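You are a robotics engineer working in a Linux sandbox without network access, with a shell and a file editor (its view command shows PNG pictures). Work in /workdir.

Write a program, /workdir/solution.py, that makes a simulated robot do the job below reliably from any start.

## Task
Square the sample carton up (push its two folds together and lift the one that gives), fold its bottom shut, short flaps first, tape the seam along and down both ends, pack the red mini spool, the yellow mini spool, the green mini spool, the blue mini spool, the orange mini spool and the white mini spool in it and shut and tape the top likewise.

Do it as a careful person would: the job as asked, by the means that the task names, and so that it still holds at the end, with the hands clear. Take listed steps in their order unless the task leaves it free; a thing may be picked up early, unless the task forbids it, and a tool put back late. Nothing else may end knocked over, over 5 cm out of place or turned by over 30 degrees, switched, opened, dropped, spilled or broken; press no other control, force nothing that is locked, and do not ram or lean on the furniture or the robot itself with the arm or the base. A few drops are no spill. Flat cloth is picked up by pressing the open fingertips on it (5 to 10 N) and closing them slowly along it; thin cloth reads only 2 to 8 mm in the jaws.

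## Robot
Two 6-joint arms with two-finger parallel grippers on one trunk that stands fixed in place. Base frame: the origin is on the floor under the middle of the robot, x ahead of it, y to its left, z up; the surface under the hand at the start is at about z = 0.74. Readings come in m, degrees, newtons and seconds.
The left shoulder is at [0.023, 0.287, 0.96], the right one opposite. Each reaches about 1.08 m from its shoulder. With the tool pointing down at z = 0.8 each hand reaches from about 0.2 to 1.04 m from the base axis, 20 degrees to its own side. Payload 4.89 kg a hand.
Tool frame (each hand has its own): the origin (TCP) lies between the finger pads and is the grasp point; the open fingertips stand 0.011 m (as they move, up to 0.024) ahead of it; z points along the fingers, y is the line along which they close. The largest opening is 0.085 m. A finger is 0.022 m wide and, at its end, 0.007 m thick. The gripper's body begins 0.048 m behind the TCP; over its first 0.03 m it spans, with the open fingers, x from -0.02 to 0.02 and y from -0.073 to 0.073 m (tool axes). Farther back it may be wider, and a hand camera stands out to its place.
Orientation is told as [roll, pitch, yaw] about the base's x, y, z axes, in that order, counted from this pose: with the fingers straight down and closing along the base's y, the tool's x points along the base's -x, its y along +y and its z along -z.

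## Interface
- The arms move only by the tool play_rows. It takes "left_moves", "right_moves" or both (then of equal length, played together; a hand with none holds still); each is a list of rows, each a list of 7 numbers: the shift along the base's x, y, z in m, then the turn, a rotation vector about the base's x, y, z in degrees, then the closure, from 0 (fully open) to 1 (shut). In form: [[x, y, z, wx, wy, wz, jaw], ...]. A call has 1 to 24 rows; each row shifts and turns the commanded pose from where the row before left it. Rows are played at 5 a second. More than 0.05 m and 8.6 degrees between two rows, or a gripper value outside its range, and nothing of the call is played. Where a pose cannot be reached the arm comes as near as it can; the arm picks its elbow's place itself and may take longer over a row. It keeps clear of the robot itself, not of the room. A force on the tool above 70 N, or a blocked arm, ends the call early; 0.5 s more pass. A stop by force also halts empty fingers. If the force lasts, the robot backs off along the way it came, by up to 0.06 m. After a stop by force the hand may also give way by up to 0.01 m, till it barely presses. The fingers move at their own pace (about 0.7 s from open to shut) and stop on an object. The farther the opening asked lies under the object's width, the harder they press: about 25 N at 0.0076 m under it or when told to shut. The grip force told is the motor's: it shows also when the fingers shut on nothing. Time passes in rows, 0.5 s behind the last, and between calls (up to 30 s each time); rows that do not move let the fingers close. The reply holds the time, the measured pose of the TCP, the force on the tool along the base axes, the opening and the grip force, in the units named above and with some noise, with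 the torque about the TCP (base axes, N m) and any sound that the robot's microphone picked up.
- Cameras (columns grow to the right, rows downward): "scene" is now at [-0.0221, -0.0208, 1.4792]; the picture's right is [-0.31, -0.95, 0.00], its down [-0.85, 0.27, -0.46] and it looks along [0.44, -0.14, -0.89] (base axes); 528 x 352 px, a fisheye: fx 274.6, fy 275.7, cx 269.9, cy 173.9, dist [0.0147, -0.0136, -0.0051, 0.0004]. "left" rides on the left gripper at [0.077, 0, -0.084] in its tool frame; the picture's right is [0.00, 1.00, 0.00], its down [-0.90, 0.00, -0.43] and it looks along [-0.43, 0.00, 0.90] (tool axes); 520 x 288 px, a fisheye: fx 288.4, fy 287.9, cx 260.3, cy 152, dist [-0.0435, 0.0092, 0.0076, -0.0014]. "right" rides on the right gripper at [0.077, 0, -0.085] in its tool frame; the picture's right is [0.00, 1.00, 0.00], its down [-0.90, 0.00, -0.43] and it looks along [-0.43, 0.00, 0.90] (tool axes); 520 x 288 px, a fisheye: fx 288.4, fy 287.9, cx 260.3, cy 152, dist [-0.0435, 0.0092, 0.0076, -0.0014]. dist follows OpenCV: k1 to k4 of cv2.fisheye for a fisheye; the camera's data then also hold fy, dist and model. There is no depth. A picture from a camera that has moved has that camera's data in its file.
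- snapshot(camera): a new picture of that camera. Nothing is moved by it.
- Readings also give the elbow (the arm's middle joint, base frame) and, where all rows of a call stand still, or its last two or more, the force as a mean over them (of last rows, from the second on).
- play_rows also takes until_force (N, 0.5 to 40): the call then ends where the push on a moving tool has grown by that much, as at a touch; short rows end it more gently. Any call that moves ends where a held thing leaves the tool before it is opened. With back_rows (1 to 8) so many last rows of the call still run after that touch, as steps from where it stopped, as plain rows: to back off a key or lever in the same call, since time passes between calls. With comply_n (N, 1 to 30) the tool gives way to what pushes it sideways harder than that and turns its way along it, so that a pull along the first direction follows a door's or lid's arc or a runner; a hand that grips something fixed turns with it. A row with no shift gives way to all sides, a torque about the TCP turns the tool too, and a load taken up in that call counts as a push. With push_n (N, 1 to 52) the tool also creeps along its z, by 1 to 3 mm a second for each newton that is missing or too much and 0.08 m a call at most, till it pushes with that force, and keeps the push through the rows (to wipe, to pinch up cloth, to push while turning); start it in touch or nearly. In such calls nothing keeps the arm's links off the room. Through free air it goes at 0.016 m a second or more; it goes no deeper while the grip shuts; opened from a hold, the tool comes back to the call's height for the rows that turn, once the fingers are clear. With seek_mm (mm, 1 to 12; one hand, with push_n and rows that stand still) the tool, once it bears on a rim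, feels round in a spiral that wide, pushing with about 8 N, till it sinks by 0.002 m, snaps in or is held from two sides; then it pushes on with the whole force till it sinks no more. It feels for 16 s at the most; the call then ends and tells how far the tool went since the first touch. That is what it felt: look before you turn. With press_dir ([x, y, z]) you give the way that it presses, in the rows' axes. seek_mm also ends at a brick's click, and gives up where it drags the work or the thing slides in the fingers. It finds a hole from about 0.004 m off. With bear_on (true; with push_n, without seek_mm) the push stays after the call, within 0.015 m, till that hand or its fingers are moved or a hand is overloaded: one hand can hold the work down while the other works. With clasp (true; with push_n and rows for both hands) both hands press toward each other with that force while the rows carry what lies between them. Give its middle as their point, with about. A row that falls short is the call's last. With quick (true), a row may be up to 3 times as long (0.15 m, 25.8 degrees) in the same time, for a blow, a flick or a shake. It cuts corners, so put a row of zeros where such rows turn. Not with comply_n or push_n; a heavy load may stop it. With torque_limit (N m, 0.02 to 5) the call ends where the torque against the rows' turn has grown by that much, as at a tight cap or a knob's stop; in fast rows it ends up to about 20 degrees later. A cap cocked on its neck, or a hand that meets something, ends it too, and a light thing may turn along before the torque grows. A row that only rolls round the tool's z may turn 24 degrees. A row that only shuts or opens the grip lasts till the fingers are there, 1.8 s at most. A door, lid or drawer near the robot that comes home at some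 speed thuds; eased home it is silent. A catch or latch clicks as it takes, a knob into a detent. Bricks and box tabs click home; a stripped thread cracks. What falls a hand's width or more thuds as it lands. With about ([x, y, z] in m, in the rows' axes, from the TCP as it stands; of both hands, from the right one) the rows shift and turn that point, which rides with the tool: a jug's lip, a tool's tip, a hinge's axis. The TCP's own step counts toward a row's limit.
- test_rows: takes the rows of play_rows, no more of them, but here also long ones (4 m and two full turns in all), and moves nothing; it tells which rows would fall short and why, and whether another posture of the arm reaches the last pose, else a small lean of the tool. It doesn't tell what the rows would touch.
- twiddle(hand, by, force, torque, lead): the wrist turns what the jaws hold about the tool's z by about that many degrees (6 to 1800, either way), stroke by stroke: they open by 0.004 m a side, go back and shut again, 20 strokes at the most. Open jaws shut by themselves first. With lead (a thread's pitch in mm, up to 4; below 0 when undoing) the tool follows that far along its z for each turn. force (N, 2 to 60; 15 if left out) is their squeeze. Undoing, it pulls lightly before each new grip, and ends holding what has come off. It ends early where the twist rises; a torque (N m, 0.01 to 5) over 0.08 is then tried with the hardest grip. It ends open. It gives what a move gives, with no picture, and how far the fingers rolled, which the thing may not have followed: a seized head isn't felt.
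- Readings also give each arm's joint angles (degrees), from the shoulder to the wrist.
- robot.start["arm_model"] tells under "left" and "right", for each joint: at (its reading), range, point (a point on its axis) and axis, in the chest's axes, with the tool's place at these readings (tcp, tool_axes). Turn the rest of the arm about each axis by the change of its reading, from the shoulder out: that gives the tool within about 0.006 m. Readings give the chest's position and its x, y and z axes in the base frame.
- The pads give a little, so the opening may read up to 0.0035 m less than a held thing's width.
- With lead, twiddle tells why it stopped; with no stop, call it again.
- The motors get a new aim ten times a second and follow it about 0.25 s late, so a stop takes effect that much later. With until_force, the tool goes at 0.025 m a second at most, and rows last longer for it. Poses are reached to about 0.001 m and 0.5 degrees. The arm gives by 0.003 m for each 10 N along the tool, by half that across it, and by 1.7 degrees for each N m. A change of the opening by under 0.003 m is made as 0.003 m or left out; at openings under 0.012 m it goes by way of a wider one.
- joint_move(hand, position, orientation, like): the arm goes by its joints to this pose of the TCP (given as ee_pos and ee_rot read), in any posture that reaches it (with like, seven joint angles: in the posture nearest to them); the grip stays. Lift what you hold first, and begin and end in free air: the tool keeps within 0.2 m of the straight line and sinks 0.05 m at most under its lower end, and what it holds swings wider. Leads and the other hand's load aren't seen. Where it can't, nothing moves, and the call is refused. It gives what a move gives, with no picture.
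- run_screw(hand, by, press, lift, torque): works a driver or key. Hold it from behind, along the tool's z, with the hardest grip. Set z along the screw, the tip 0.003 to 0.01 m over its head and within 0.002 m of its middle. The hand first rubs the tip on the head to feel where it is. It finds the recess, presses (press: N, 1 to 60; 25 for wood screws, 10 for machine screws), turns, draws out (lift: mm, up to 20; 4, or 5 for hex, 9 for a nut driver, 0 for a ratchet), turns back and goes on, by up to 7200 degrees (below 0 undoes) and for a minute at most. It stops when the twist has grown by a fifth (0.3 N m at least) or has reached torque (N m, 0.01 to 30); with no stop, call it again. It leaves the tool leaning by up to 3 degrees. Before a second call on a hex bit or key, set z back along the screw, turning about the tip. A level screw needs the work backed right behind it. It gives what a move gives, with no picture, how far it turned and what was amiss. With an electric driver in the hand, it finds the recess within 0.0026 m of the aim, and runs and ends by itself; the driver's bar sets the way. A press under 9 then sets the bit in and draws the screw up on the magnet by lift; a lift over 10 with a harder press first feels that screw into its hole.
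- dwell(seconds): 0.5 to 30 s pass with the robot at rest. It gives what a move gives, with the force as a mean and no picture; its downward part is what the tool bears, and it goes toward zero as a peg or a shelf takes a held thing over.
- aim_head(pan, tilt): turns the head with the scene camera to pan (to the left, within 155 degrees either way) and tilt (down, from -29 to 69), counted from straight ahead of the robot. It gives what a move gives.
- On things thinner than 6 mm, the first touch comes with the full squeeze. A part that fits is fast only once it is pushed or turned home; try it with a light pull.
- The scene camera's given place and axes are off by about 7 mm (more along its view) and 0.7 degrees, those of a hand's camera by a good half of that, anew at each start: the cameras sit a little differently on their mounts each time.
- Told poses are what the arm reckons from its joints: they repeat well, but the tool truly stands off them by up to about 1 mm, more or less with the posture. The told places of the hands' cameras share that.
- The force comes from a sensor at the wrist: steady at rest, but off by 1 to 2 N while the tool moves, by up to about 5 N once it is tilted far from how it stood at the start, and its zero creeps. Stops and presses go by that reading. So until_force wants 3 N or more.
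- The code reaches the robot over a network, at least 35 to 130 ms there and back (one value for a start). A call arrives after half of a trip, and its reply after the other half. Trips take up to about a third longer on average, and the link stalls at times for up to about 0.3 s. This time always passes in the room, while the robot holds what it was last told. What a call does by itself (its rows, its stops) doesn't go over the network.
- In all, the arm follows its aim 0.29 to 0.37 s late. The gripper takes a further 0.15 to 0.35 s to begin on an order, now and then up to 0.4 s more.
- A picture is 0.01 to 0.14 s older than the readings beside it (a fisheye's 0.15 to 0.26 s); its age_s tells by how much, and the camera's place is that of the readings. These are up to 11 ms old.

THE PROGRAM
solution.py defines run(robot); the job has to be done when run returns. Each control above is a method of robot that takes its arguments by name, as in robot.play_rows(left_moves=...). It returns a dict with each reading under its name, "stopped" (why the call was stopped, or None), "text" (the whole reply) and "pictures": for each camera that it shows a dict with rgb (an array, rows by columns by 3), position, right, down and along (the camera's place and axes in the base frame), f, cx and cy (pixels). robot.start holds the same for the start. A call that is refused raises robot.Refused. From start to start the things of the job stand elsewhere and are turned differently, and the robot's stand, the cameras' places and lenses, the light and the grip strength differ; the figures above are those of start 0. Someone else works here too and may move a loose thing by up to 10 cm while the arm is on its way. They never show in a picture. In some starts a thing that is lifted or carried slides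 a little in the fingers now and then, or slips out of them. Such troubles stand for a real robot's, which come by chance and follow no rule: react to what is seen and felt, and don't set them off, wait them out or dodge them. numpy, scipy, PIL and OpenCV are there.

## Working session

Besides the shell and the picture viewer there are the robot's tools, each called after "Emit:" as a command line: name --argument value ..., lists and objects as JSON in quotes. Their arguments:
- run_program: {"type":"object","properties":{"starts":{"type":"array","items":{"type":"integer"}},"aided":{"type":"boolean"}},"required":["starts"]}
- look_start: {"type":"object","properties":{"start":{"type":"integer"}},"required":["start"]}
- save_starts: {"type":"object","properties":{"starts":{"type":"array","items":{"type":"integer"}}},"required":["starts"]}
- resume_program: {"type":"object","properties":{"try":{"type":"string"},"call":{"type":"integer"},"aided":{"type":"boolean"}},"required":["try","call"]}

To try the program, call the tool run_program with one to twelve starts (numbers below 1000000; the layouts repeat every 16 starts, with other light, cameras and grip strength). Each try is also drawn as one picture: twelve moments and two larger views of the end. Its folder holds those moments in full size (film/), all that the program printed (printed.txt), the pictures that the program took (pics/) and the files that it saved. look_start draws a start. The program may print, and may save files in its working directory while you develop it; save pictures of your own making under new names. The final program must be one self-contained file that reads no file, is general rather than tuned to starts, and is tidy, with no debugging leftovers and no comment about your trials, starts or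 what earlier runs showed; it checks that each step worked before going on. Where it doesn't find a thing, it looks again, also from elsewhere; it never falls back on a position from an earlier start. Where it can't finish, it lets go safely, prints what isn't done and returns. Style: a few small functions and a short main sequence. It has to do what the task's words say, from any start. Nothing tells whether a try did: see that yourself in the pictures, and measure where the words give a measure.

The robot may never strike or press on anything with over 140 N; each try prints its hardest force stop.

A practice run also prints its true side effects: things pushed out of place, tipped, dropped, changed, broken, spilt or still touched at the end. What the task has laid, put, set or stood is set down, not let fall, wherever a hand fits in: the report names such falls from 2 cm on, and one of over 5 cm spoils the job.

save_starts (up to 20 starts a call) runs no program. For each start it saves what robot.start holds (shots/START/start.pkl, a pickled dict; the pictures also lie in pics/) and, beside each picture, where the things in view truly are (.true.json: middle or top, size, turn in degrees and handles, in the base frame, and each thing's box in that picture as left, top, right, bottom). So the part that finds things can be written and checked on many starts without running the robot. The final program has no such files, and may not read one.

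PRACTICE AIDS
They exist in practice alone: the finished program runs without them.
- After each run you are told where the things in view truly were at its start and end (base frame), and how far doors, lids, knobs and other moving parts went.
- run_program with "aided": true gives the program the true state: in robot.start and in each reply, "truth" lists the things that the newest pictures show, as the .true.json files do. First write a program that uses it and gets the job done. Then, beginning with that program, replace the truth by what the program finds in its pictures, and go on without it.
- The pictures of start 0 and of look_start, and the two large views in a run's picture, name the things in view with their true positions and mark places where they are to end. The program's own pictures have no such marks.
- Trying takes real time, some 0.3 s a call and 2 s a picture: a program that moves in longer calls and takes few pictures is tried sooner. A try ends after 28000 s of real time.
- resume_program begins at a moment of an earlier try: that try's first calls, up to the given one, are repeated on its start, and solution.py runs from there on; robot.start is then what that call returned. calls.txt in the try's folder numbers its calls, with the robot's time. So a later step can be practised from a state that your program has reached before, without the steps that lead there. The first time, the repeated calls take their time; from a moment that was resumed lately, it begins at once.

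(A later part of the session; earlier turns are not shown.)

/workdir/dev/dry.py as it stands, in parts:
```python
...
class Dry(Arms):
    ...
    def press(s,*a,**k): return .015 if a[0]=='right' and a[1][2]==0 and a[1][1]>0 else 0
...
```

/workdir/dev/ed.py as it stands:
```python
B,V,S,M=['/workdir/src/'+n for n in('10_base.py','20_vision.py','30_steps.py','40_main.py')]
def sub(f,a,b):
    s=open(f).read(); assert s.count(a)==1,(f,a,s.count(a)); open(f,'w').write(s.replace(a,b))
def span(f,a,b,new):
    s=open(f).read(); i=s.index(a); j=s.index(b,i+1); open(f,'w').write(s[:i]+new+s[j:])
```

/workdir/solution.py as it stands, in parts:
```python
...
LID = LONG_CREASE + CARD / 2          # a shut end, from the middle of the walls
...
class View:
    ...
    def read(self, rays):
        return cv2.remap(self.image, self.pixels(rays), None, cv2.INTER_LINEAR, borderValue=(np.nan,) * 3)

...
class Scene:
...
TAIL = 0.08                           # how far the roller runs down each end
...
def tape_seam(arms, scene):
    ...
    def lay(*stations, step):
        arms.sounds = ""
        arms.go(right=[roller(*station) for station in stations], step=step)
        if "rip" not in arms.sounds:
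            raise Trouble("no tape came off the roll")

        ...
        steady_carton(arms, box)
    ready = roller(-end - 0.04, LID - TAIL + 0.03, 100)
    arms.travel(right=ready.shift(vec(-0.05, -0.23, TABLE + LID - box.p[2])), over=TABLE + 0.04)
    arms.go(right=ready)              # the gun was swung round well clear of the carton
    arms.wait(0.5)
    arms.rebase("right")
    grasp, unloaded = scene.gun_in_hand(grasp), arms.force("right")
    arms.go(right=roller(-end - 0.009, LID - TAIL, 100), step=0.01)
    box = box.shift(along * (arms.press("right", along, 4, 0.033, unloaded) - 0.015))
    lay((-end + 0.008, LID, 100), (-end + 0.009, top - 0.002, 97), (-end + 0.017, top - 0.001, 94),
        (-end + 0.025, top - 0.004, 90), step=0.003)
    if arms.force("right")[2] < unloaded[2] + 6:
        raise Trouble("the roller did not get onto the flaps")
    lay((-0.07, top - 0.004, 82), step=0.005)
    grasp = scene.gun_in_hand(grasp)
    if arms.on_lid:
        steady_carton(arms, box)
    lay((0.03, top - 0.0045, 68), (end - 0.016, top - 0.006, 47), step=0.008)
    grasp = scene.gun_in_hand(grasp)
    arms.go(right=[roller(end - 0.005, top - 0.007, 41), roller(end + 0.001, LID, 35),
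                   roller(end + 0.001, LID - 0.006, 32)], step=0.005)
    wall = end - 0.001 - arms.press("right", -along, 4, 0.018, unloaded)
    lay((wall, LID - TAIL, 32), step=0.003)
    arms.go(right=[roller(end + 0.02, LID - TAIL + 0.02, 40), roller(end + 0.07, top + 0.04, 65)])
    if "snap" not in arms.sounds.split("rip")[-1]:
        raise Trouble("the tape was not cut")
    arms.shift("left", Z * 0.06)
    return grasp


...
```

```bash
cd /workdir && python3 - <<'E'
exec(open('dev/ed.py').read())
sub(S,'''arms.press("right", along, 3.5, 0.033, unloaded)''','''arms.press("right", along, 4, 0.033, unloaded)''')
sub(S,'''arms.press("right", -along, 3.5, 0.018, unloaded)''','''arms.press("right", -along, 4, 0.018, unloaded)''')
sub(S,'''(-end + 0.025, top - 0.004, 90), step=0.004)''','''(-end + 0.025, top - 0.004, 90), step=0.003)''')
sub(S,'''lay((wall, LID - TAIL, 32), step=0.005)''','''lay((wall, LID - TAIL, 32), step=0.003)''')
E
grep -n "def wait\|def press" dev/dry.py; dev/build t6; grep -c "" solution.py
```

```text
11:    def wait(s,t): s.rows+=5*t
14:    def press(s,*a,**k): return .015 if a[0]=='right' and a[1][2]==0 and a[1][1]>0 else 0
1376
```

Emit:
run_program --starts '[108,112,113,114,115,116,117,118,119,120,121,122]'

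```text
start 108: the program ran to its end; ended at 1075 s after 411 calls; force stops 0; side effects: none; picture: runs/053_start108/film.png
truly, at the start (base frame, m): sample carton middle [0.811, -0.193, 0.742], turned -112.0 degrees; mini spool middle [0.821, 0.121, 0.759], turned 25.0 degrees; sample carton inside top [0.77, -0.176, 0.828], turned -112.0 degrees; mini spool middle [0.639, 0.073, 0.759], turned 154.0 degrees; mini spool middle [0.757, 0.015, 0.759], turned -53.0 degrees; mini spool middle [0.751, 0.212, 0.759], turned 14.0 degrees; mini spool middle [0.862, 0.004, 0.759], turned -66.0 degrees; mini spool middle [0.848, 0.223, 0.759], turned -180.0 degrees; sample carton back bottom flap middle [0.66, -0.315, 0.752], turned to 0.0 degrees (shut 90.0, open 0.0); sample carton right bottom flap middle [0.651, -0.349, 0.745], turned to -0.0 degrees (shut 90.0, open 0.0); sample carton front bottom flap middle [0.724, -0.157, 0.742], turned to 0.0 degrees (shut 90.0, open 0.0); sample carton left bottom flap middle [0.741, -0.126, 0.749], turned to 0.0 degrees (shut 90.0, open 0.0); sample carton back wall middle [0.747, -0.35, 0.752], turned to 178.0 degrees (shut 90.0, open 0.0)
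truly, at the end (base frame, m): sample carton middle [0.64, -0.238, 0.792], turned 145.0 degrees; sample carton front top flap middle [0.665, -0.203, 0.843], turned to 90.2 degrees (shut 90.0, open 0.0); sample carton right top flap middle [0.627, -0.124, 0.839], turned to 90.0 degrees (shut 90.0, open 0.0)
truly, parts that move: sample carton back bottom flap turns from 90 (shut) to 0 (open) degrees: 0 at the start, -0.2 to 90.3 on the way, 90 at the end; sample carton right bottom flap turns from 90 (shut) to 0 (open) degrees: -0 at the start, -0 to 90.6 on the way, 89.7 at the end; sample carton front bottom flap turns from 90 (shut) to 0 (open) degrees: 0 at the start, -1.5 to 90.3 on the way, 90 at the end; sample carton left bottom flap turns from 90 (shut) to 0 (open) degrees: 0 at the start, 0 to 90.9 on the way, 89.7 at the end; sample carton back wall turns from 90 (shut) to 0 (open) degrees: 178 at the start, 49.1 to 178 on the way, 88.5 at the end; sample carton right wall turns from 90 (shut) to 0 (open) degrees: 2 at the start, 2 to 92.1 on the way, 91.5 at the end; sample carton back top flap turns from 90 (shut) to 0 (open) degrees: 0 at the start, 0 to 90.3 on the way, 90.3 at the end; sample carton left wall turns from 90 (shut) to 0 (open) degrees: 2 at the start, 2 to 130.9 on the way, 91.5 at the end
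Trouble: the right hand lost what it carried

start 112: the program ran to its end; ended at 962 s after 381 calls; force stops 0; side effects: none; picture: runs/053_start112/film.png
truly, at the start (base frame, m): mini spool middle [0.769, -0.093, 0.759], turned -125.0 degrees; sample carton inside top [0.819, -0.304, 0.828], turned -100.0 degrees; mini spool middle [0.676, 0.07, 0.759], turned 151.0 degrees; mini spool middle [1.0, 0.088, 0.759], turned -178.0 degrees; mini spool middle [0.793, 0.063, 0.759], turned 104.0 degrees; mini spool middle [0.881, -0.009, 0.759], turned 104.0 degrees; mini spool middle [1.02, -0.011, 0.759], turned 110.0 degrees; sample carton front bottom flap middle [0.771, -0.295, 0.742], turned to 0.0 degrees (shut 90.0, open 0.0); sample carton back bottom flap middle [0.74, -0.462, 0.752], turned to 0.0 degrees (shut 90.0, open 0.0); sample carton left bottom flap middle [0.781, -0.261, 0.749], turned to 0.0 degrees (shut 90.0, open 0.0); sample carton right bottom flap middle [0.738, -0.497, 0.745], turned to -0.0 degrees (shut 90.0, open 0.0); sample carton back wall middle [0.832, -0.479, 0.752], turned to 178.0 degrees (shut 90.0, open 0.0); sample carton left wall middle [0.87, -0.277, 0.749], turned to 2.0 degrees (shut 90.0, open 0.0)
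truly, at the end (base frame, m): sample carton middle [0.68, -0.184, 0.792], turned 145.0 degrees; sample carton front top flap middle [0.705, -0.149, 0.843], turned to 90.2 degrees (shut 90.0, open 0.0)
truly, parts that move: sample carton front bottom flap turns from 90 (shut) to 0 (open) degrees: 0 at the start, -1.4 to 90.3 on the way, 90 at the end; sample carton back bottom flap turns from 90 (shut) to 0 (open) degrees: 0 at the start, 0 to 90.3 on the way, 90 at the end; sample carton left bottom flap turns from 90 (shut) to 0 (open) degrees: 0 at the start, 0 to 90.5 on the way, 89.7 at the end; sample carton right bottom flap turns from 90 (shut) to 0 (open) degrees: -0 at the start, -0 to 90.3 on the way, 89.7 at the end; sample carton back wall turns from 90 (shut) to 0 (open) degrees: 178 at the start, 48.1 to 178 on the way, 88.7 at the end; sample carton left wall turns from 90 (shut) to 0 (open) degrees: 2 at the start, 2 to 131.9 on the way, 91.3 at the end; sample carton back top flap turns from 90 (shut) to 0 (open) degrees: 0 at the start, 0 to 90.3 on the way, 90.3 at the end; sample carton left top flap turns from 90 (shut) to 0 (open) degrees: 0 at the start, 0 to 90 on the way, 90 at the end

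start 113: the program ran to its end; ended at 888 s after 347 calls; force stops 0; side effects: none; picture: runs/053_start113/film.png
truly, at the start (base frame, m): sample carton middle [0.771, -0.141, 0.742], turned -80.0 degrees; mini spool middle [0.918, 0.221, 0.759], turned 174.0 degrees; sample carton inside top [0.727, -0.149, 0.828], turned -80.0 degrees; mini spool middle [0.921, 0.087, 0.759], turned -79.0 degrees; mini spool middle [0.827, 0.043, 0.759], turned -96.0 degrees; mini spool middle [0.832, 0.123, 0.759], turned 74.0 degrees; mini spool middle [0.712, 0.044, 0.759], turned 175.0 degrees; mini spool middle [0.801, 0.268, 0.759], turned -12.0 degrees; sample carton left bottom flap middle [0.677, -0.122, 0.749], turned to 0.0 degrees (shut 90.0, open 0.0); sample carton front bottom flap middle [0.679, -0.157, 0.742], turned to 0.0 degrees (shut 90.0, open 0.0); sample carton back bottom flap middle [0.708, -0.324, 0.752], turned to 0.0 degrees (shut 90.0, open 0.0); sample carton left wall middle [0.765, -0.106, 0.749], turned to 2.0 degrees (shut 90.0, open 0.0); sample carton back wall middle [0.801, -0.308, 0.752], turned to 178.0 degrees (shut 90.0, open 0.0); sample carton left top flap middle [0.854, -0.091, 0.749], turned to 0.0 degrees (shut 90.0, open 0.0); sample carton front top flap middle [0.864, -0.125, 0.742], turned to 0.0 degrees (shut 90.0, open 0.0)
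truly, at the end (base frame, m): sample carton middle [0.684, -0.187, 0.792], turned 145.0 degrees; sample carton front top flap middle [0.709, -0.152, 0.843], turned to 90.2 degrees (shut 90.0, open 0.0)
truly, parts that move: sample carton left bottom flap turns from 90 (shut) to 0 (open) degrees: 0 at the start, 0 to 90.5 on the way, 89.7 at the end; sample carton front bottom flap turns from 90 (shut) to 0 (open) degrees: 0 at the start, -1.4 to 90.3 on the way, 90 at the end; sample carton back bottom flap turns from 90 (shut) to 0 (open) degrees: 0 at the start, 0 to 90.3 on the way, 90 at the end; sample carton left wall turns from 90 (shut) to 0 (open) degrees: 2 at the start, 2 to 131.6 on the way, 91.4 at the end; sample carton back wall turns from 90 (shut) to 0 (open) degrees: 178 at the start, 48.4 to 178 on the way, 88.6 at the end; sample carton left top flap turns from 90 (shut) to 0 (open) degrees: 0 at the start, 0 to 90 on the way, 90 at the end; sample carton front top flap turns from 90 (shut) to 0 (open) degrees: 0 at the start, -0.4 to 90.3 on the way, 90.2 at the end; sample carton back top flap turns from 90 (shut) to 0 (open) degrees: 0 at the start, 0 to 90.3 on the way, 90.3 at the end

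start 114: the program ran to its end; ended at 963 s after 385 calls; force stops 0; side effects: none; picture: runs/053_start114/film.png
truly, at the start (base frame, m): sample carton middle [0.85, -0.192, 0.742], turned -121.0 degrees; mini spool middle [0.749, 0.171, 0.759], turned 51.0 degrees; sample carton inside top [0.812, -0.169, 0.828], turned -121.0 degrees; mini spool middle [0.658, 0.078, 0.759], turned -39.0 degrees; mini spool middle [0.808, 0.039, 0.759], turned 98.0 degrees; mini spool middle [0.652, -0.129, 0.759], turned 18.0 degrees; mini spool middle [0.868, 0.192, 0.759], turned -71.0 degrees; mini spool middle [0.902, 0.069, 0.759], turned 91.0 degrees; sample carton back bottom flap middle [0.682, -0.29, 0.752], turned to 0.0 degrees (shut 90.0, open 0.0); sample carton right bottom flap middle [0.667, -0.322, 0.745], turned to -0.0 degrees (shut 90.0, open 0.0); sample carton back wall middle [0.763, -0.338, 0.752], turned to 178.0 degrees (shut 90.0, open 0.0); sample carton back top flap middle [0.843, -0.386, 0.752], turned to 0.0 degrees (shut 90.0, open 0.0); sample carton front bottom flap middle [0.769, -0.144, 0.742], turned to 0.0 degrees (shut 90.0, open 0.0); sample carton left bottom flap middle [0.791, -0.116, 0.749], turned to 0.0 degrees (shut 90.0, open 0.0); sample carton left wall middle [0.868, -0.162, 0.749], turned to 2.0 degrees (shut 90.0, open 0.0); sample carton front top flap middle [0.93, -0.241, 0.742], turned to 0.0 degrees (shut 90.0, open 0.0)
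truly, at the end (base frame, m): sample carton middle [0.644, -0.233, 0.792], turned 145.0 degrees; sample carton front top flap middle [0.669, -0.197, 0.843], turned to 90.2 degrees (shut 90.0, open 0.0); sample carton right top flap middle [0.631, -0.118, 0.839], turned to 90.0 degrees (shut 90.0, open 0.0)
truly, parts that move: sample carton back bottom flap turns from 90 (shut) to 0 (open) degrees: 0 at the start, 0 to 90.3 on the way, 90 at the end; sample carton right bottom flap turns from 90 (shut) to 0 (open) degrees: -0 at the start, -0 to 91.2 on the way, 89.7 at the end; sample carton back wall turns from 90 (shut) to 0 (open) degrees: 178 at the start, 48.1 to 178 on the way, 88.5 at the end; sample carton back top flap turns from 90 (shut) to 0 (open) degrees: 0 at the start, 0 to 90.3 on the way, 90.3 at the end; sample carton front bottom flap turns from 90 (shut) to 0 (open) degrees: 0 at the start, -1.5 to 90.3 on the way, 90 at the end; sample carton left bottom flap turns from 90 (shut) to 0 (open) degrees: 0 at the start, 0 to 91.2 on the way, 89.7 at the end; sample carton left wall turns from 90 (shut) to 0 (open) degrees: 2 at the start, 2 to 131.9 on the way, 91.5 at the end; sample carton front top flap turns from 90 (shut) to 0 (open) degrees: 0 at the start, -0.4 to 90.3 on the way, 90.2 at the end
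Trouble: the left hand lost what it carried

start 115: the program ran to its end; ended at 854 s after 329 calls; force stops 0; side effects: none; picture: runs/053_start115/film.png
truly, at the start (base frame, m): sample carton middle [0.661, -0.163, 0.742], turned -89.0 degrees; mini spool middle [0.559, 0.085, 0.759], turned 96.0 degrees; sample carton inside top [0.616, -0.163, 0.828], turned -89.0 degrees; mini spool middle [0.566, 0.24, 0.759], turned -167.0 degrees; mini spool middle [0.657, 0.06, 0.759], turned -83.0 degrees; mini spool middle [0.761, 0.228, 0.759], turned -79.0 degrees; mini spool middle [0.791, -0.001, 0.759], turned 161.0 degrees; mini spool middle [0.884, 0.065, 0.759], turned 129.0 degrees; sample carton left bottom flap middle [0.57, -0.129, 0.749], turned to 0.0 degrees (shut 90.0, open 0.0); sample carton front bottom flap middle [0.567, -0.164, 0.742], turned to 0.0 degrees (shut 90.0, open 0.0); sample carton left wall middle [0.66, -0.127, 0.749], turned to 2.0 degrees (shut 90.0, open 0.0); sample carton back bottom flap middle [0.57, -0.334, 0.752], turned to 0.0 degrees (shut 90.0, open 0.0); sample carton back wall middle [0.664, -0.332, 0.752], turned to 178.0 degrees (shut 90.0, open 0.0); sample carton left top flap middle [0.75, -0.126, 0.749], turned to 0.0 degrees (shut 90.0, open 0.0); sample carton front top flap middle [0.755, -0.161, 0.742], turned to 0.0 degrees (shut 90.0, open 0.0); sample carton back top flap middle [0.758, -0.331, 0.752], turned to 0.0 degrees (shut 90.0, open 0.0)
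truly, at the end (base frame, m): sample carton middle [0.61, -0.268, 0.792], turned 145.0 degrees; sample carton front top flap middle [0.634, -0.233, 0.843], turned to 90.2 degrees (shut 90.0, open 0.0); red tape gun middle [0.681, -0.583, 0.769], turned 17.0 degrees; sample carton right top flap middle [0.596, -0.154, 0.839], turned to 90.0 degrees (shut 90.0, open 0.0); sample carton back top flap middle [0.688, -0.163, 0.843], turned to 90.3 degrees (shut 90.0, open 0.0); sample carton right wall middle [0.561, -0.128, 0.792], turned to 91.5 degrees (shut 90.0, open 0.0)
truly, parts that move: sample carton left bottom flap turns from 90 (shut) to 0 (open) degrees: 0 at the start, 0 to 91.1 on the way, 89.7 at the end; sample carton front bottom flap turns from 90 (shut) to 0 (open) degrees: 0 at the start, -1 to 90.3 on the way, 90 at the end; sample carton left wall turns from 90 (shut) to 0 (open) degrees: 2 at the start, 2 to 131.9 on the way, 91.5 at the end; sample carton back bottom flap turns from 90 (shut) to 0 (open) degrees: 0 at the start, -0.1 to 90.3 on the way, 90 at the end; sample carton back wall turns from 90 (shut) to 0 (open) degrees: 178 at the start, 48.1 to 178 on the way, 88.5 at the end; sample carton left top flap turns from 90 (shut) to 0 (open) degrees: 0 at the start, 0 to 90.3 on the way, 90 at the end; sample carton front top flap turns from 90 (shut) to 0 (open) degrees: 0 at the start, -0.5 to 90.3 on the way, 90.2 at the end; sample carton back top flap turns from 90 (shut) to 0 (open) degrees: 0 at the start, 0 to 90.3 on the way, 90.3 at the end

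start 116: the program ran to its end; ended at 1250 s after 497 calls; force stops 0; side effects: none; picture: runs/053_start116/film.png
truly, at the start (base frame, m): sample carton middle [0.675, -0.165, 0.742], turned -90.0 degrees; mini spool middle [0.729, 0.193, 0.759], turned 178.0 degrees; sample carton inside top [0.63, -0.165, 0.828], turned -90.0 degrees; mini spool middle [0.643, 0.21, 0.759], turned 109.0 degrees; mini spool middle [0.68, 0.03, 0.759], turned -90.0 degrees; mini spool middle [0.553, 0.123, 0.759], turned -73.0 degrees; mini spool middle [0.852, -0.004, 0.759], turned 62.0 degrees; mini spool middle [0.812, 0.164, 0.759], turned 75.0 degrees; sample carton left bottom flap middle [0.585, -0.13, 0.749], turned to 0.0 degrees (shut 90.0, open 0.0); sample carton front bottom flap middle [0.581, -0.165, 0.742], turned to 0.0 degrees (shut 90.0, open 0.0); sample carton left wall middle [0.675, -0.13, 0.749], turned to 2.0 degrees (shut 90.0, open 0.0); sample carton back bottom flap middle [0.581, -0.335, 0.752], turned to 0.0 degrees (shut 90.0, open 0.0); sample carton back wall middle [0.675, -0.335, 0.752], turned to 178.0 degrees (shut 90.0, open 0.0); sample carton left top flap middle [0.765, -0.13, 0.749], turned to 0.0 degrees (shut 90.0, open 0.0); sample carton front top flap middle [0.769, -0.165, 0.742], turned to 0.0 degrees (shut 90.0, open 0.0); sample carton back top flap middle [0.769, -0.335, 0.752], turned to 0.0 degrees (shut 90.0, open 0.0)
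truly, at the end (base frame, m): sample carton middle [0.608, -0.269, 0.792], turned 146.0 degrees; sample carton front top flap middle [0.633, -0.233, 0.843], turned to 90.2 degrees (shut 90.0, open 0.0); sample carton left top flap middle [0.725, -0.242, 0.839], turned to 90.0 degrees (shut 90.0, open 0.0); sample carton right top flap middle [0.594, -0.155, 0.839], turned to 90.0 degrees (shut 90.0, open 0.0); red tape gun middle [0.689, -0.591, 0.769], turned 5.0 degrees; sample carton back top flap middle [0.686, -0.163, 0.843], turned to 90.3 degrees (shut 90.0, open 0.0); sample carton right wall middle [0.559, -0.129, 0.792], turned to 91.5 degrees (shut 90.0, open 0.0)
truly, parts that move: sample carton left bottom flap turns from 90 (shut) to 0 (open) degrees: 0 at the start, 0 to 91.1 on the way, 89.7 at the end; sample carton front bottom flap turns from 90 (shut) to 0 (open) degrees: 0 at the start, -1.4 to 90.3 on the way, 90 at the end; sample carton left wall turns from 90 (shut) to 0 (open) degrees: 2 at the start, 2 to 132.2 on the way, 91.5 at the end; sample carton back bottom flap turns from 90 (shut) to 0 (open) degrees: 0 at the start, 0 to 90.3 on the way, 90 at the end; sample carton back wall turns from 90 (shut) to 0 (open) degrees: 178 at the start, 47.8 to 178 on the way, 88.5 at the end; sample carton left top flap turns from 90 (shut) to 0 (open) degrees: 0 at the start, 0 to 91.3 on the way, 90 at the end; sample carton front top flap turns from 90 (shut) to 0 (open) degrees: 0 at the start, -0.8 to 90.3 on the way, 90.2 at the end; sample carton back top flap turns from 90 (shut) to 0 (open) degrees: 0 at the start, 0 to 90.3 on the way, 90.3 at the end
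Trouble: the right hand lost what it carried
Trouble: the left hand lost what it carried
Trouble: the right hand lost what it carried

start 117: the program ran to its end; ended at 1043 s after 396 calls; force stops 0; side effects: none; picture: runs/053_start117/film.png
truly, at the start (base frame, m): mini spool middle [0.668, 0.34, 0.759], turned 159.0 degrees; sample carton inside top [0.668, -0.071, 0.828], turned -122.0 degrees; mini spool middle [0.62, 0.213, 0.759], turned 60.0 degrees; mini spool middle [0.535, 0.026, 0.759], turned 92.0 degrees; mini spool middle [0.573, 0.12, 0.759], turned 180.0 degrees; mini spool middle [0.76, 0.13, 0.759], turned -64.0 degrees; mini spool middle [0.756, 0.321, 0.759], turned 179.0 degrees; sample carton back bottom flap middle [0.537, -0.19, 0.752], turned to 0.0 degrees (shut 90.0, open 0.0); sample carton back wall middle [0.617, -0.239, 0.752], turned to 178.0 degrees (shut 90.0, open 0.0); sample carton right bottom flap middle [0.522, -0.222, 0.745], turned to -0.0 degrees (shut 90.0, open 0.0); sample carton back top flap middle [0.697, -0.288, 0.752], turned to 0.0 degrees (shut 90.0, open 0.0); sample carton front bottom flap middle [0.626, -0.045, 0.742], turned to 0.0 degrees (shut 90.0, open 0.0); sample carton left bottom flap middle [0.648, -0.017, 0.749], turned to 0.0 degrees (shut 90.0, open 0.0); sample carton left wall middle [0.725, -0.065, 0.749], turned to 2.0 degrees (shut 90.0, open 0.0); sample carton front top flap middle [0.786, -0.144, 0.742], turned to 0.0 degrees (shut 90.0, open 0.0); sample carton left top flap middle [0.801, -0.112, 0.749], turned to 0.0 degrees (shut 90.0, open 0.0)
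truly, at the end (base frame, m): sample carton middle [0.608, -0.226, 0.792], turned 145.0 degrees; sample carton front top flap middle [0.633, -0.19, 0.843], turned to 90.2 degrees (shut 90.0, open 0.0); red tape gun middle [0.687, -0.511, 0.769], turned 12.0 degrees; sample carton right top flap middle [0.594, -0.111, 0.839], turned to 90.0 degrees (shut 90.0, open 0.0); sample carton back top flap middle [0.686, -0.121, 0.843], turned to 90.3 degrees (shut 90.0, open 0.0)
truly, parts that move: sample carton back bottom flap turns from 90 (shut) to 0 (open) degrees: 0 at the start, -0.6 to 90.3 on the way, 90 at the end; sample carton back wall turns from 90 (shut) to 0 (open) degrees: 178 at the start, 48.4 to 178 on the way, 88.7 at the end; sample carton right bottom flap turns from 90 (shut) to 0 (open) degrees: -0 at the start, -0 to 91.7 on the way, 89.7 at the end; sample carton back top flap turns from 90 (shut) to 0 (open) degrees: 0 at the start, 0 to 90.3 on the way, 90.3 at the end; sample carton front bottom flap turns from 90 (shut) to 0 (open) degrees: 0 at the start, -1.5 to 90.3 on the way, 90 at the end; sample carton left bottom flap turns from 90 (shut) to 0 (open) degrees: 0 at the start, 0 to 91.5 on the way, 89.7 at the end; sample carton left wall turns from 90 (shut) to 0 (open) degrees: 2 at the start, 2 to 131.6 on the way, 91.3 at the end; sample carton front top flap turns from 90 (shut) to 0 (open) degrees: 0 at the start, -0.5 to 90.3 on the way, 90.2 at the end
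Trouble: the gun does not sit well in the hand
Trouble: the left hand lost what it carried

start 118: the program ran to its end; ended at 859 s after 335 calls; force stops 0; side effects: none; picture: runs/053_start118/film.png
truly, at the start (base frame, m): sample carton middle [0.873, -0.07, 0.742], turned -98.0 degrees; mini spool middle [0.868, 0.221, 0.759], turned -89.0 degrees; sample carton inside top [0.829, -0.064, 0.828], turned -98.0 degrees; mini spool middle [0.721, 0.219, 0.759], turned 152.0 degrees; mini spool middle [0.696, 0.335, 0.759], turned -169.0 degrees; mini spool middle [0.85, 0.351, 0.759], turned -51.0 degrees; mini spool middle [0.828, 0.137, 0.759], turned 147.0 degrees; mini spool middle [0.936, 0.131, 0.759], turned 153.0 degrees; sample carton back bottom flap middle [0.756, -0.225, 0.752], turned to 0.0 degrees (shut 90.0, open 0.0); sample carton right bottom flap middle [0.755, -0.26, 0.745], turned to -0.0 degrees (shut 90.0, open 0.0); sample carton front bottom flap middle [0.78, -0.057, 0.742], turned to 0.0 degrees (shut 90.0, open 0.0); sample carton left bottom flap middle [0.789, -0.022, 0.749], turned to 0.0 degrees (shut 90.0, open 0.0); sample carton back wall middle [0.849, -0.238, 0.752], turned to 178.0 degrees (shut 90.0, open 0.0)
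truly, at the end (base frame, m): sample carton middle [0.64, -0.208, 0.792], turned 145.0 degrees; sample carton front top flap middle [0.665, -0.172, 0.843], turned to 90.2 degrees (shut 90.0, open 0.0); red tape gun middle [0.793, -0.492, 0.769], turned -5.0 degrees; sample carton right top flap middle [0.626, -0.094, 0.839], turned to 90.0 degrees (shut 90.0, open 0.0)
truly, parts that move: sample carton back bottom flap turns from 90 (shut) to 0 (open) degrees: 0 at the start, -0.1 to 90.3 on the way, 90 at the end; sample carton right bottom flap turns from 90 (shut) to 0 (open) degrees: -0 at the start, -0 to 90.2 on the way, 89.7 at the end; sample carton front bottom flap turns from 90 (shut) to 0 (open) degrees: 0 at the start, -1.5 to 90.3 on the way, 90 at the end; sample carton left bottom flap turns from 90 (shut) to 0 (open) degrees: 0 at the start, 0 to 90.7 on the way, 89.7 at the end; sample carton back wall turns from 90 (shut) to 0 (open) degrees: 178 at the start, 48 to 178 on the way, 88.6 at the end; sample carton left wall turns from 90 (shut) to 0 (open) degrees: 2 at the start, 2 to 132 on the way, 91.4 at the end; sample carton left top flap turns from 90 (shut) to 0 (open) degrees: 0 at the start, 0 to 90.1 on the way, 90 at the end; sample carton front top flap turns from 90 (shut) to 0 (open) degrees: 0 at the start, -0.5 to 90.3 on the way, 90.2 at the end

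start 119: the program ran to its end; ended at 926 s after 353 calls; force stops 0; side effects: none; picture: runs/053_start119/film.png
truly, at the start (base frame, m): sample carton middle [0.825, -0.165, 0.742], turned -90.0 degrees; mini spool middle [0.931, 0.107, 0.759], turned -167.0 degrees; sample carton inside top [0.78, -0.165, 0.828], turned -90.0 degrees; mini spool middle [0.693, 0.148, 0.759], turned -39.0 degrees; mini spool middle [1.014, 0.006, 0.759], turned -145.0 degrees; mini spool middle [1.018, 0.143, 0.759], turned -116.0 degrees; mini spool middle [0.883, 0.016, 0.759], turned 12.0 degrees; mini spool middle [0.826, 0.098, 0.759], turned 131.0 degrees; sample carton back bottom flap middle [0.731, -0.335, 0.752], turned to 0.0 degrees (shut 90.0, open 0.0); sample carton front bottom flap middle [0.731, -0.165, 0.742], turned to 0.0 degrees (shut 90.0, open 0.0); sample carton left bottom flap middle [0.735, -0.13, 0.749], turned to 0.0 degrees (shut 90.0, open 0.0); sample carton back wall middle [0.825, -0.335, 0.752], turned to 178.0 degrees (shut 90.0, open 0.0); sample carton left wall middle [0.825, -0.13, 0.749], turned to 2.0 degrees (shut 90.0, open 0.0); sample carton back top flap middle [0.919, -0.335, 0.752], turned to 0.0 degrees (shut 90.0, open 0.0); sample carton front top flap middle [0.919, -0.165, 0.742], turned to 0.0 degrees (shut 90.0, open 0.0); sample carton left top flap middle [0.915, -0.13, 0.749], turned to 0.0 degrees (shut 90.0, open 0.0)
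truly, at the end (base frame, m): sample carton middle [0.686, -0.178, 0.792], turned 145.0 degrees; sample carton front top flap middle [0.711, -0.143, 0.843], turned to 90.2 degrees (shut 90.0, open 0.0)
truly, parts that move: sample carton back bottom flap turns from 90 (shut) to 0 (open) degrees: 0 at the start, -0.6 to 90.3 on the way, 90 at the end; sample carton front bottom flap turns from 90 (shut) to 0 (open) degrees: 0 at the start, -1.5 to 90.3 on the way, 90 at the end; sample carton left bottom flap turns from 90 (shut) to 0 (open) degrees: 0 at the start, 0 to 91 on the way, 89.7 at the end; sample carton back wall turns from 90 (shut) to 0 (open) degrees: 178 at the start, 48.6 to 178 on the way, 88.6 at the end; sample carton left wall turns from 90 (shut) to 0 (open) degrees: 2 at the start, 2 to 131.4 on the way, 91.4 at the end; sample carton back top flap turns from 90 (shut) to 0 (open) degrees: 0 at the start, 0 to 90.3 on the way, 90.3 at the end; sample carton front top flap turns from 90 (shut) to 0 (open) degrees: 0 at the start, -0.7 to 90.3 on the way, 90.2 at the end; sample carton left top flap turns from 90 (shut) to 0 (open) degrees: 0 at the start, 0 to 91 on the way, 90 at the end

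start 120: the program ran to its end; ended at 934 s after 353 calls; force stops 0; side effects: none; picture: runs/053_start120/film.png
truly, at the start (base frame, m): sample carton middle [0.725, -0.215, 0.742], turned -90.0 degrees; mini spool middle [0.602, 0.102, 0.759], turned 5.0 degrees; sample carton inside top [0.68, -0.215, 0.828], turned -90.0 degrees; mini spool middle [0.677, 0.169, 0.759], turned 82.0 degrees; mini spool middle [0.834, 0.042, 0.759], turned -109.0 degrees; mini spool middle [0.819, 0.137, 0.759], turned 52.0 degrees; mini spool middle [0.919, -0.021, 0.759], turned -143.0 degrees; mini spool middle [0.903, 0.124, 0.759], turned -7.0 degrees; sample carton left bottom flap middle [0.635, -0.18, 0.749], turned to 0.0 degrees (shut 90.0, open 0.0); sample carton front bottom flap middle [0.631, -0.215, 0.742], turned to 0.0 degrees (shut 90.0, open 0.0); sample carton left wall middle [0.725, -0.18, 0.749], turned to 2.0 degrees (shut 90.0, open 0.0); sample carton back bottom flap middle [0.631, -0.385, 0.752], turned to 0.0 degrees (shut 90.0, open 0.0); sample carton back wall middle [0.725, -0.385, 0.752], turned to 178.0 degrees (shut 90.0, open 0.0); sample carton left top flap middle [0.815, -0.18, 0.749], turned to 0.0 degrees (shut 90.0, open 0.0); sample carton front top flap middle [0.819, -0.215, 0.742], turned to 0.0 degrees (shut 90.0, open 0.0)
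truly, at the end (base frame, m): sample carton middle [0.609, -0.271, 0.792], turned 146.0 degrees; mini spool middle [0.903, 0.124, 0.759], turned -7.0 degrees; sample carton front top flap middle [0.633, -0.235, 0.843], turned to 90.2 degrees (shut 90.0, open 0.0); sample carton left top flap middle [0.725, -0.244, 0.839], turned to 90.0 degrees (shut 90.0, open 0.0); sample carton right top flap middle [0.594, -0.157, 0.839], turned to 90.0 degrees (shut 90.0, open 0.0); sample carton back top flap middle [0.686, -0.166, 0.843], turned to 90.3 degrees (shut 90.0, open 0.0); sample carton right wall middle [0.559, -0.132, 0.792], turned to 91.6 degrees (shut 90.0, open 0.0); red tape gun middle [0.737, -0.639, 0.769], turned 6.0 degrees
truly, parts that move: sample carton left bottom flap turns from 90 (shut) to 0 (open) degrees: 0 at the start, 0 to 90.7 on the way, 89.7 at the end; sample carton front bottom flap turns from 90 (shut) to 0 (open) degrees: 0 at the start, 0 to 90.3 on the way, 90 at the end; sample carton left wall turns from 90 (shut) to 0 (open) degrees: 2 at the start, 2 to 131.8 on the way, 91.6 at the end; sample carton back bottom flap turns from 90 (shut) to 0 (open) degrees: 0 at the start, -0.1 to 90.3 on the way, 90 at the end; sample carton back wall turns from 90 (shut) to 0 (open) degrees: 178 at the start, 48.2 to 178 on the way, 88.4 at the end; sample carton left top flap turns from 90 (shut) to 0 (open) degrees: 0 at the start, 0 to 90 on the way, 90 at the end; sample carton front top flap turns from 90 (shut) to 0 (open) degrees: 0 at the start, -0.7 to 90.3 on the way, 90.2 at the end; sample carton back top flap turns from 90 (shut) to 0 (open) degrees: 0 at the start, 0 to 90.3 on the way, 90.3 at the end
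Trouble: the roller did not get onto the flaps

start 121: the program ran to its end; ended at 869 s after 338 calls; force stops 0; side effects: none; picture: runs/053_start121/film.png
truly, at the start (base frame, m): sample carton middle [0.794, -0.257, 0.742], turned -76.0 degrees; mini spool middle [0.704, 0.05, 0.759], turned 18.0 degrees; sample carton inside top [0.751, -0.267, 0.828], turned -76.0 degrees; mini spool middle [0.68, 0.139, 0.759], turned -102.0 degrees; mini spool middle [0.914, 0.033, 0.759], turned 73.0 degrees; mini spool middle [0.929, 0.141, 0.759], turned -68.0 degrees; mini spool middle [0.768, -0.04, 0.759], turned -142.0 degrees; mini spool middle [0.815, 0.055, 0.759], turned 60.0 degrees; sample carton left bottom flap middle [0.698, -0.244, 0.749], turned to 0.0 degrees (shut 90.0, open 0.0); sample carton front bottom flap middle [0.703, -0.279, 0.742], turned to 0.0 degrees (shut 90.0, open 0.0); sample carton left wall middle [0.785, -0.223, 0.749], turned to 2.0 degrees (shut 90.0, open 0.0); sample carton back bottom flap middle [0.743, -0.444, 0.752], turned to 0.0 degrees (shut 90.0, open 0.0); sample carton back wall middle [0.835, -0.422, 0.752], turned to 178.0 degrees (shut 90.0, open 0.0); sample carton left top flap middle [0.873, -0.201, 0.749], turned to 0.0 degrees (shut 90.0, open 0.0); sample carton front top flap middle [0.885, -0.234, 0.742], turned to 0.0 degrees (shut 90.0, open 0.0); sample carton back top flap middle [0.926, -0.399, 0.752], turned to 0.0 degrees (shut 90.0, open 0.0)
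truly, at the end (base frame, m): sample carton middle [0.64, -0.232, 0.792], turned 145.0 degrees; sample carton front top flap middle [0.665, -0.196, 0.843], turned to 90.2 degrees (shut 90.0, open 0.0); sample carton right top flap middle [0.626, -0.117, 0.839], turned to 90.0 degrees (shut 90.0, open 0.0)
truly, parts that move: sample carton left bottom flap turns from 90 (shut) to 0 (open) degrees: 0 at the start, 0 to 90.7 on the way, 89.7 at the end; sample carton front bottom flap turns from 90 (shut) to 0 (open) degrees: 0 at the start, -1.5 to 90.3 on the way, 90 at the end; sample carton left wall turns from 90 (shut) to 0 (open) degrees: 2 at the start, 2 to 131.9 on the way, 91.3 at the end; sample carton back bottom flap turns from 90 (shut) to 0 (open) degrees: 0 at the start, -0.1 to 90.3 on the way, 90 at the end; sample carton back wall turns from 90 (shut) to 0 (open) degrees: 178 at the start, 48.1 to 178 on the way, 88.7 at the end; sample carton left top flap turns from 90 (shut) to 0 (open) degrees: 0 at the start, 0 to 90.8 on the way, 90 at the end; sample carton front top flap turns from 90 (shut) to 0 (open) degrees: 0 at the start, -1.2 to 90.3 on the way, 90.2 at the end; sample carton back top flap turns from 90 (shut) to 0 (open) degrees: 0 at the start, 0 to 90.3 on the way, 90.3 at the end

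start 122: the program ran to its end; ended at 1038 s after 393 calls; force stops 0; side effects: none; picture: runs/053_start122/film.png
truly, at the start (base frame, m): sample carton middle [0.72, -0.08, 0.742], turned -84.0 degrees; mini spool middle [0.547, 0.117, 0.759], turned 57.0 degrees; sample carton inside top [0.675, -0.084, 0.828], turned -84.0 degrees; mini spool middle [0.864, 0.261, 0.759], turned -122.0 degrees; mini spool middle [0.676, 0.1, 0.759], turned 169.0 degrees; mini spool middle [0.751, 0.13, 0.759], turned 172.0 degrees; mini spool middle [0.838, 0.116, 0.759], turned -176.0 degrees; mini spool middle [0.66, 0.29, 0.759], turned -160.0 degrees; sample carton back bottom flap middle [0.645, -0.259, 0.752], turned to 0.0 degrees (shut 90.0, open 0.0); sample carton front bottom flap middle [0.626, -0.09, 0.742], turned to 0.0 degrees (shut 90.0, open 0.0); sample carton back wall middle [0.738, -0.248, 0.752], turned to 178.0 degrees (shut 90.0, open 0.0); sample carton left bottom flap middle [0.626, -0.054, 0.749], turned to 0.0 degrees (shut 90.0, open 0.0); sample carton left wall middle [0.716, -0.045, 0.749], turned to 2.0 degrees (shut 90.0, open 0.0); sample carton back top flap middle [0.831, -0.238, 0.752], turned to 0.0 degrees (shut 90.0, open 0.0); sample carton front top flap middle [0.813, -0.069, 0.742], turned to 0.0 degrees (shut 90.0, open 0.0); sample carton left top flap middle [0.805, -0.035, 0.749], turned to 0.0 degrees (shut 90.0, open 0.0)
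truly, at the end (base frame, m): sample carton middle [0.61, -0.209, 0.792], turned 145.0 degrees; red tape gun middle [0.691, -0.488, 0.769], turned 4.0 degrees; sample carton front top flap middle [0.635, -0.174, 0.843], turned to 90.2 degrees (shut 90.0, open 0.0); sample carton right top flap middle [0.597, -0.095, 0.839], turned to 90.0 degrees (shut 90.0, open 0.0)
truly, parts that move: sample carton back bottom flap turns from 90 (shut) to 0 (open) degrees: 0 at the start, -0.7 to 90.3 on the way, 90 at the end; sample carton front bottom flap turns from 90 (shut) to 0 (open) degrees: 0 at the start, -1.4 to 90.3 on the way, 90 at the end; sample carton back wall turns from 90 (shut) to 0 (open) degrees: 178 at the start, 48.6 to 178 on the way, 88.5 at the end; sample carton left bottom flap turns from 90 (shut) to 0 (open) degrees: 0 at the start, 0 to 90.7 on the way, 89.7 at the end; sample carton left wall turns from 90 (shut) to 0 (open) degrees: 2 at the start, 2 to 131.4 on the way, 91.5 at the end; sample carton back top flap turns from 90 (shut) to 0 (open) degrees: 0 at the start, -0.4 to 90.3 on the way, 90.3 at the end; sample carton front top flap turns from 90 (shut) to 0 (open) degrees: 0 at the start, -0.8 to 90.3 on the way, 90.2 at the end; sample carton left top flap turns from 90 (shut) to 0 (open) degrees: 0 at the start, 0 to 90 on the way, 90 at the end
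Trouble: the tape does not cover the seam and both ends
```

```bash
cd /workdir; for r in runs/052_* runs/053_*; do echo -n "${r#runs/} "; grep "new cells" $r/log.txt | awk '{printf "%s ",$3}'; echo; done; grep -n "##\|!!\|new cells" runs/053_start120/log.txt
```

```text
052_start100 0 562 1 670 4 518 3 524 3 470 3 526 
052_start101 0 3 539 0 617 0 492 2 495 0 22 485 0 573 
052_start102 0 597 5 645 6 539 0 479 3 438 0 515 
052_start103 0 559 7 627 3 540 0 445 5 480 74 561 
052_start104 0 560 0 2 675 0 515 2 484 1 491 3 544 
052_start105 0 546 37 658 2 498 33 520 190 515 0 519 
052_start106 0 530 0 628 0 504 3 506 2 451 0 505 
052_start107 0 546 0 621 0 683 2 19 509 89 6 437 0 9 582 
052_start108 
052_start109 0 556 0 10 709 0 491 1 468 0 501 2 560 
052_start110 0 557 0 559 0 513 4 576 0 470 2 567 
052_start111 0 574 0 604 1 500 1 498 0 515 2 568 
053_start108 0 542 0 671 1 521 8 507 2 455 39 568 
053_start112 0 575 0 611 4 484 0 498 0 482 2 536 
053_start113 0 570 0 728 0 485 3 476 2 511 2 550 
053_start114 0 520 0 622 0 5 489 0 485 0 455 0 536 
053_start115 0 577 0 659 1 518 0 518 0 487 2 497 
053_start116 0 545 0 675 0 516 0 2 521 0 510 2 535 
053_start117 0 564 0 0 665 2 518 0 504 0 502 0 531 
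053_start118 0 486 1 604 2 499 2 515 4 450 1 506 
053_start119 0 535 2 578 0 527 4 535 9 470 0 577 
053_start120 0 563 1 643 4 500 6 545 1 1664 1545 
053_start121 0 608 1 654 8 484 2 460 4 470 0 527 
053_start122 0 583 1 619 1 506 1 506 0 468 0 526 
1:## find the things 0.0
16:## make room 7.2
17:## square the carton up 7.2
53:## stand it bottom up 103.3
90:## fold the bottom shut 139.7
127:## tape the bottom 200.4
183:## turn it upright 357.5
207:## pack the red spool 422.0
220:    new cells 0
237:    new cells 563
238:## pack the yellow spool 469.5
241:    new cells 1
258:    new cells 643
259:## pack the green spool 502.0
262:    new cells 4
279:    new cells 500
280:## pack the blue spool 541.0
283:    new cells 6
300:    new cells 545
301:## pack the orange spool 578.8
304:    new cells 1
321:    new cells 1664
322:## pack the white spool 611.6
325:    new cells 1545
326:## fold the top shut 611.6
342:## tape the top 650.8
364:  !! 711.6 Trouble('the roller did not get onto the flaps')
369:## tape the top 725.7
```

```bash
cd /workdir && python3 dev/lw.py 053
```

```text
108 bot  3,1o0  
108 bot  3,-4 3,-4 <-2 -1 2 -1> 3,-4 .....-2,-4 1,7rrr 1,6rr <0 0 0 -0> 1,7rrrrr <-1 1 1 -1> 2,-3 .8,-2r 10,-2rr 3,-3s  [0.46 0.44 0.45] [0.55 0.55 0.53]
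108 top  3,-3 2,-4 <0 -1 -1 1> 2,-3 .....-2,-3r 1,7rsrrr 1,8rr <0 -1 0 -0> 0,6rrrrrr <0 1 0 -1> 4,-3r .9,-3 9,-1rrsrr 2,-3s  [0.42 0.39 0.39] [0.51 0.53 0.49]
112 bot  -0,-5 0,-5 <-1 0 -1 0> -1,-5 .....-6,-5 -1,6rrr -1,4rr <0 1 0 -0> 0,1rrrrr <0 1 0 -0> 3,-6 5,-6 8,-5rr 1,-6s  [0.41 0.38 0.34] [0.54 0.53 0.55]
112 top  0,-5 -0,-5 <0 0 -1 0> 0,-5 .....-5,-4r 0,2rsrrr -0,3rr <0 1 -1 -0> 1,1rrrrr <0 1 1 -1> 4,-6 6,-5 7,-5rrsr 0,-6s  [0.33 0.32 0.33] [0.53 0.5 0.49]
113 bot  0,-3 0,-3 <0 1 -1 -0> -1,-2 ......-4,-2 -2,6rrr -2,5rr <0 1 0 -0> -2,4rrrrr <-1 1 1 -0> -1,-1 .7,-1 7,0rr 0,-2s  [0.26 0.27 0.26] [0.58 0.58 0.57]
113 top  0,-2 -1,-3 <-2 1 0 -0> 0,-2 .....-4,-2r -1,5rsrrr -1,5rr <1 1 0 -0> -1,4rrrrr <0 1 0 -0> 0,-1 4,-1r 6,0rrsr 0,-2s  [0.09 0.1 0.12] [0.53 0.54 0.53]
114 bot  -1,-5 -1,-4 <0 0 2 0> -0,-5 .....-5,-5 -2,7rrr -2,7rr <0 0 0 -0> -2,3rrrrr <1 1 0 -0> -1,-3 .5,-3r 6,-2rr -2,-5s  [0.41 0.4 0.41] [0.48 0.47 0.48]
114 top  -0,-4o23 -1,-4o23 <1 0 1 0> -0,-4o23 ......-5,-4o23r -2,4o23rsrrr -2,4o23rr <0 0 0 0> -2,4rrrrr <0 0 0 0> -2,-3o23 .4,-3r 6,-2o23rrsrr -0,-4s  [0.44 0.43 0.42] [0.46 0.47 0.46]
115 bot  1,-4 1,-4 <2 -1 -2 1> 1,-5 ..-2,-4 0,6rr 0,5rr <0 0 1 -0> 1,3rrrrr <-1 2 0 -0> 3,-6r 7,-7 8,-5rr 2,-6s  [0.41 0.38 0.28] [0.47 0.46 0.46]
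115 top  2,-5 2,-4 <3 -1 -3 1> 0,-4 ....-4,-4r -0,4rsrrr 0,4rr <0 0 0 -0> 1,2rrrrr <-1 1 0 0> 2,-7 .7,-6r 8,-5rrsrr 2,-5s  [0.39 0.39 0.38] [0.39 0.4 0.41]
116 bot  0,-2o0  
116 bot  0,-6 -1,-5 <-3 0 1 0> 0,-5 .....-5,-5 -2,4rrr -1,4rr <0 1 0 -0> -1,1rrrrr <0 2 1 -1> -1,-7 .5,-7r 6,-7rr -0,-7s  [0.45 0.43 0.45] [0.47 0.46 0.47]
116 top  -0,-2o0  
116 top  0,-6 0,-5 <-3 1 1 0> 0,-5 ......-4,-5r -1,2rsrrr -2,3rr <0 0 1 -1> -2,0rrrrr <0 1 0 -1> 0,-7 .5,-7r 6,-7rrsrr -0,-7s  [0.45 0.43 0.43] [0.41 0.42 0.42]
117 bot  1,3o24 0,-6 <-20 -2 12 12>  
117 bot  0,-6 1,-6 <0 1 1 0> -1,-6 ....-4,-6 -2,5rrr -2,5rr <0 2 0 -0> -1,0rrrrr <0 2 0 -0> 1,-7 .6,-6r 8,-6rr 0,-7s  [0.41 0.41 0.41] [0.51 0.49 0.49]
117 top  -1,-6 0,-6 <0 1 1 1> -1,-6 .....-6,-6r -2,4rsrrr -2,5rr <0 2 -1 -0> -3,0rrrrr <1 2 0 0> -2,-7 .4,-6r 6,-6rrsrr -1,-7s  [0.43 0.41 0.41] [0.42 0.42 0.42]
118 bot  1,-5 1,-5 <1 -1 -3 1> 1,-5 .....-4,-4 0,6rrr 0,5rr <0 0 1 -1> 2,2rrrrr <0 0 1 -1> 2,-4 .8,-4r 9,-3rr 3,-5s  [0.46 0.45 0.44] [0.46 0.47 0.48]
118 top  2,-5 3,-5 <1 -1 1 -1> 1,-4 ......-4,-5 1,4rsrrr 1,3rr <0 0 0 0> 2,3rrrrr <0 0 1 -0> 2,-4 ..8,-4r 10,-4rrsrr 2,-5s  [0.44 0.42 0.41] [0.46 0.46 0.46]
119 bot  0,-3 -1,-2 <1 -1 1 -1> -1,-2 .....-6,-2 -3,8rrr -2,8rr <-1 1 0 0> -2,6rrrrr <0 2 -1 0> -1,-1 .5,0 6,0rr -1,-2s  [0.46 0.44 0.44] [0.53 0.53 0.59]
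119 top  -1,-3 -1,-3 <0 0 -1 2> -1,-2 .....-5,-3r -3,9rsrrr -2,9rr <0 0 1 -2> -2,7rrrrrr <0 1 0 -0> -0,-1 .5,0r 6,0rrsrr -1,-2s  [0.47 0.45 0.45] [0.51 0.49 0.51]
120 bot  1,-5 1,-5 <0 1 -2 0> 1,-5 ......-4,-5 0,3rrr 0,3rr <0 1 1 -0> -1,0rrrrr <0 2 0 -0> 1,-6 .7,-6r 7,-6rr 1,-6s  [0.14 0.14 0.15] [0.46 0.43 0.46]
120 top  2,-5 1,-5 <0 1 -2 0> 1,-5 .....-3,-5r 0,1rsrrr  
120 top  2,-6 1,-5 <1 1 -1 0> 1,-5 .....-4,-5r 0,2rsrrr -1,1rr <0 2 -1 0> -1,-2rrrrr <0 2 0 -0> 0,-7 .6,-6r 7,-6rrsrr 0,-6s  [0.01 0.03 0.08] [0.42 0.42 0.43] [0.16 0.24 0.26]
121 bot  1,-7 1,-7 <0 -1 -1 -0> 1,-6 ....-2,-6 0,3rrr 0,4rr <0 0 0 -0> -1,1rrrrr <-1 1 0 -1> 0,-6 ..7,-6o23 7,-6o23rr 1,-6s  [0.39 0.37 0.38] [0.49 0.5 0.49]
121 top  2,-7 2,-6 <0 -1 -1 -1> 2,-6 .....-4,-6 0,2rsrrr 0,2rr <-1 0 0 1> -1,0rrrrr <0 1 0 -1> 2,-6 .7,-6 7,-6o23rrsrr 2,-6s  [0.37 0.35 0.34] [0.45 0.46 0.45]
122 bot  0,-6 0,-5 <2 -2 -2 1> -1,-5 ..-4,-5 -1,4rrr -1,4rr <0 -1 0 -0> -1,4rrrrr <-1 1 0 0> 2,-5 5,-5r 7,-4rr 0,-5s  [0.39 0.4 0.38] [0.5 0.49 0.51]
122 top  0,-6 -0,-5 <3 -2 -1 0> -1,-5 ....-6,-6 -1,3rsrrr -1,4rr <0 -1 0 0> -0,3rrrrr <0 0 0 0> 1,-5 4,-5 5,-5srsr 0,-6s  [0.42 0.42 0.4 ] [0. 0. 0.04] [0.38 0.38 0.38] [ 0.01 -0. 0. ]
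122 top  0,-6 -0,-5 <3 -2 0 0> -1,-5 ....-5,-5r -1,2rsrrr -1,3rr <0 -1 0 0> -1,1rrrrrr <-1 0 0 0> 2,-5 5,-5r 7,-4rrsrr 1,-5s  [0.42 0.41 0.41] [0.42 0.43 0.45]
```

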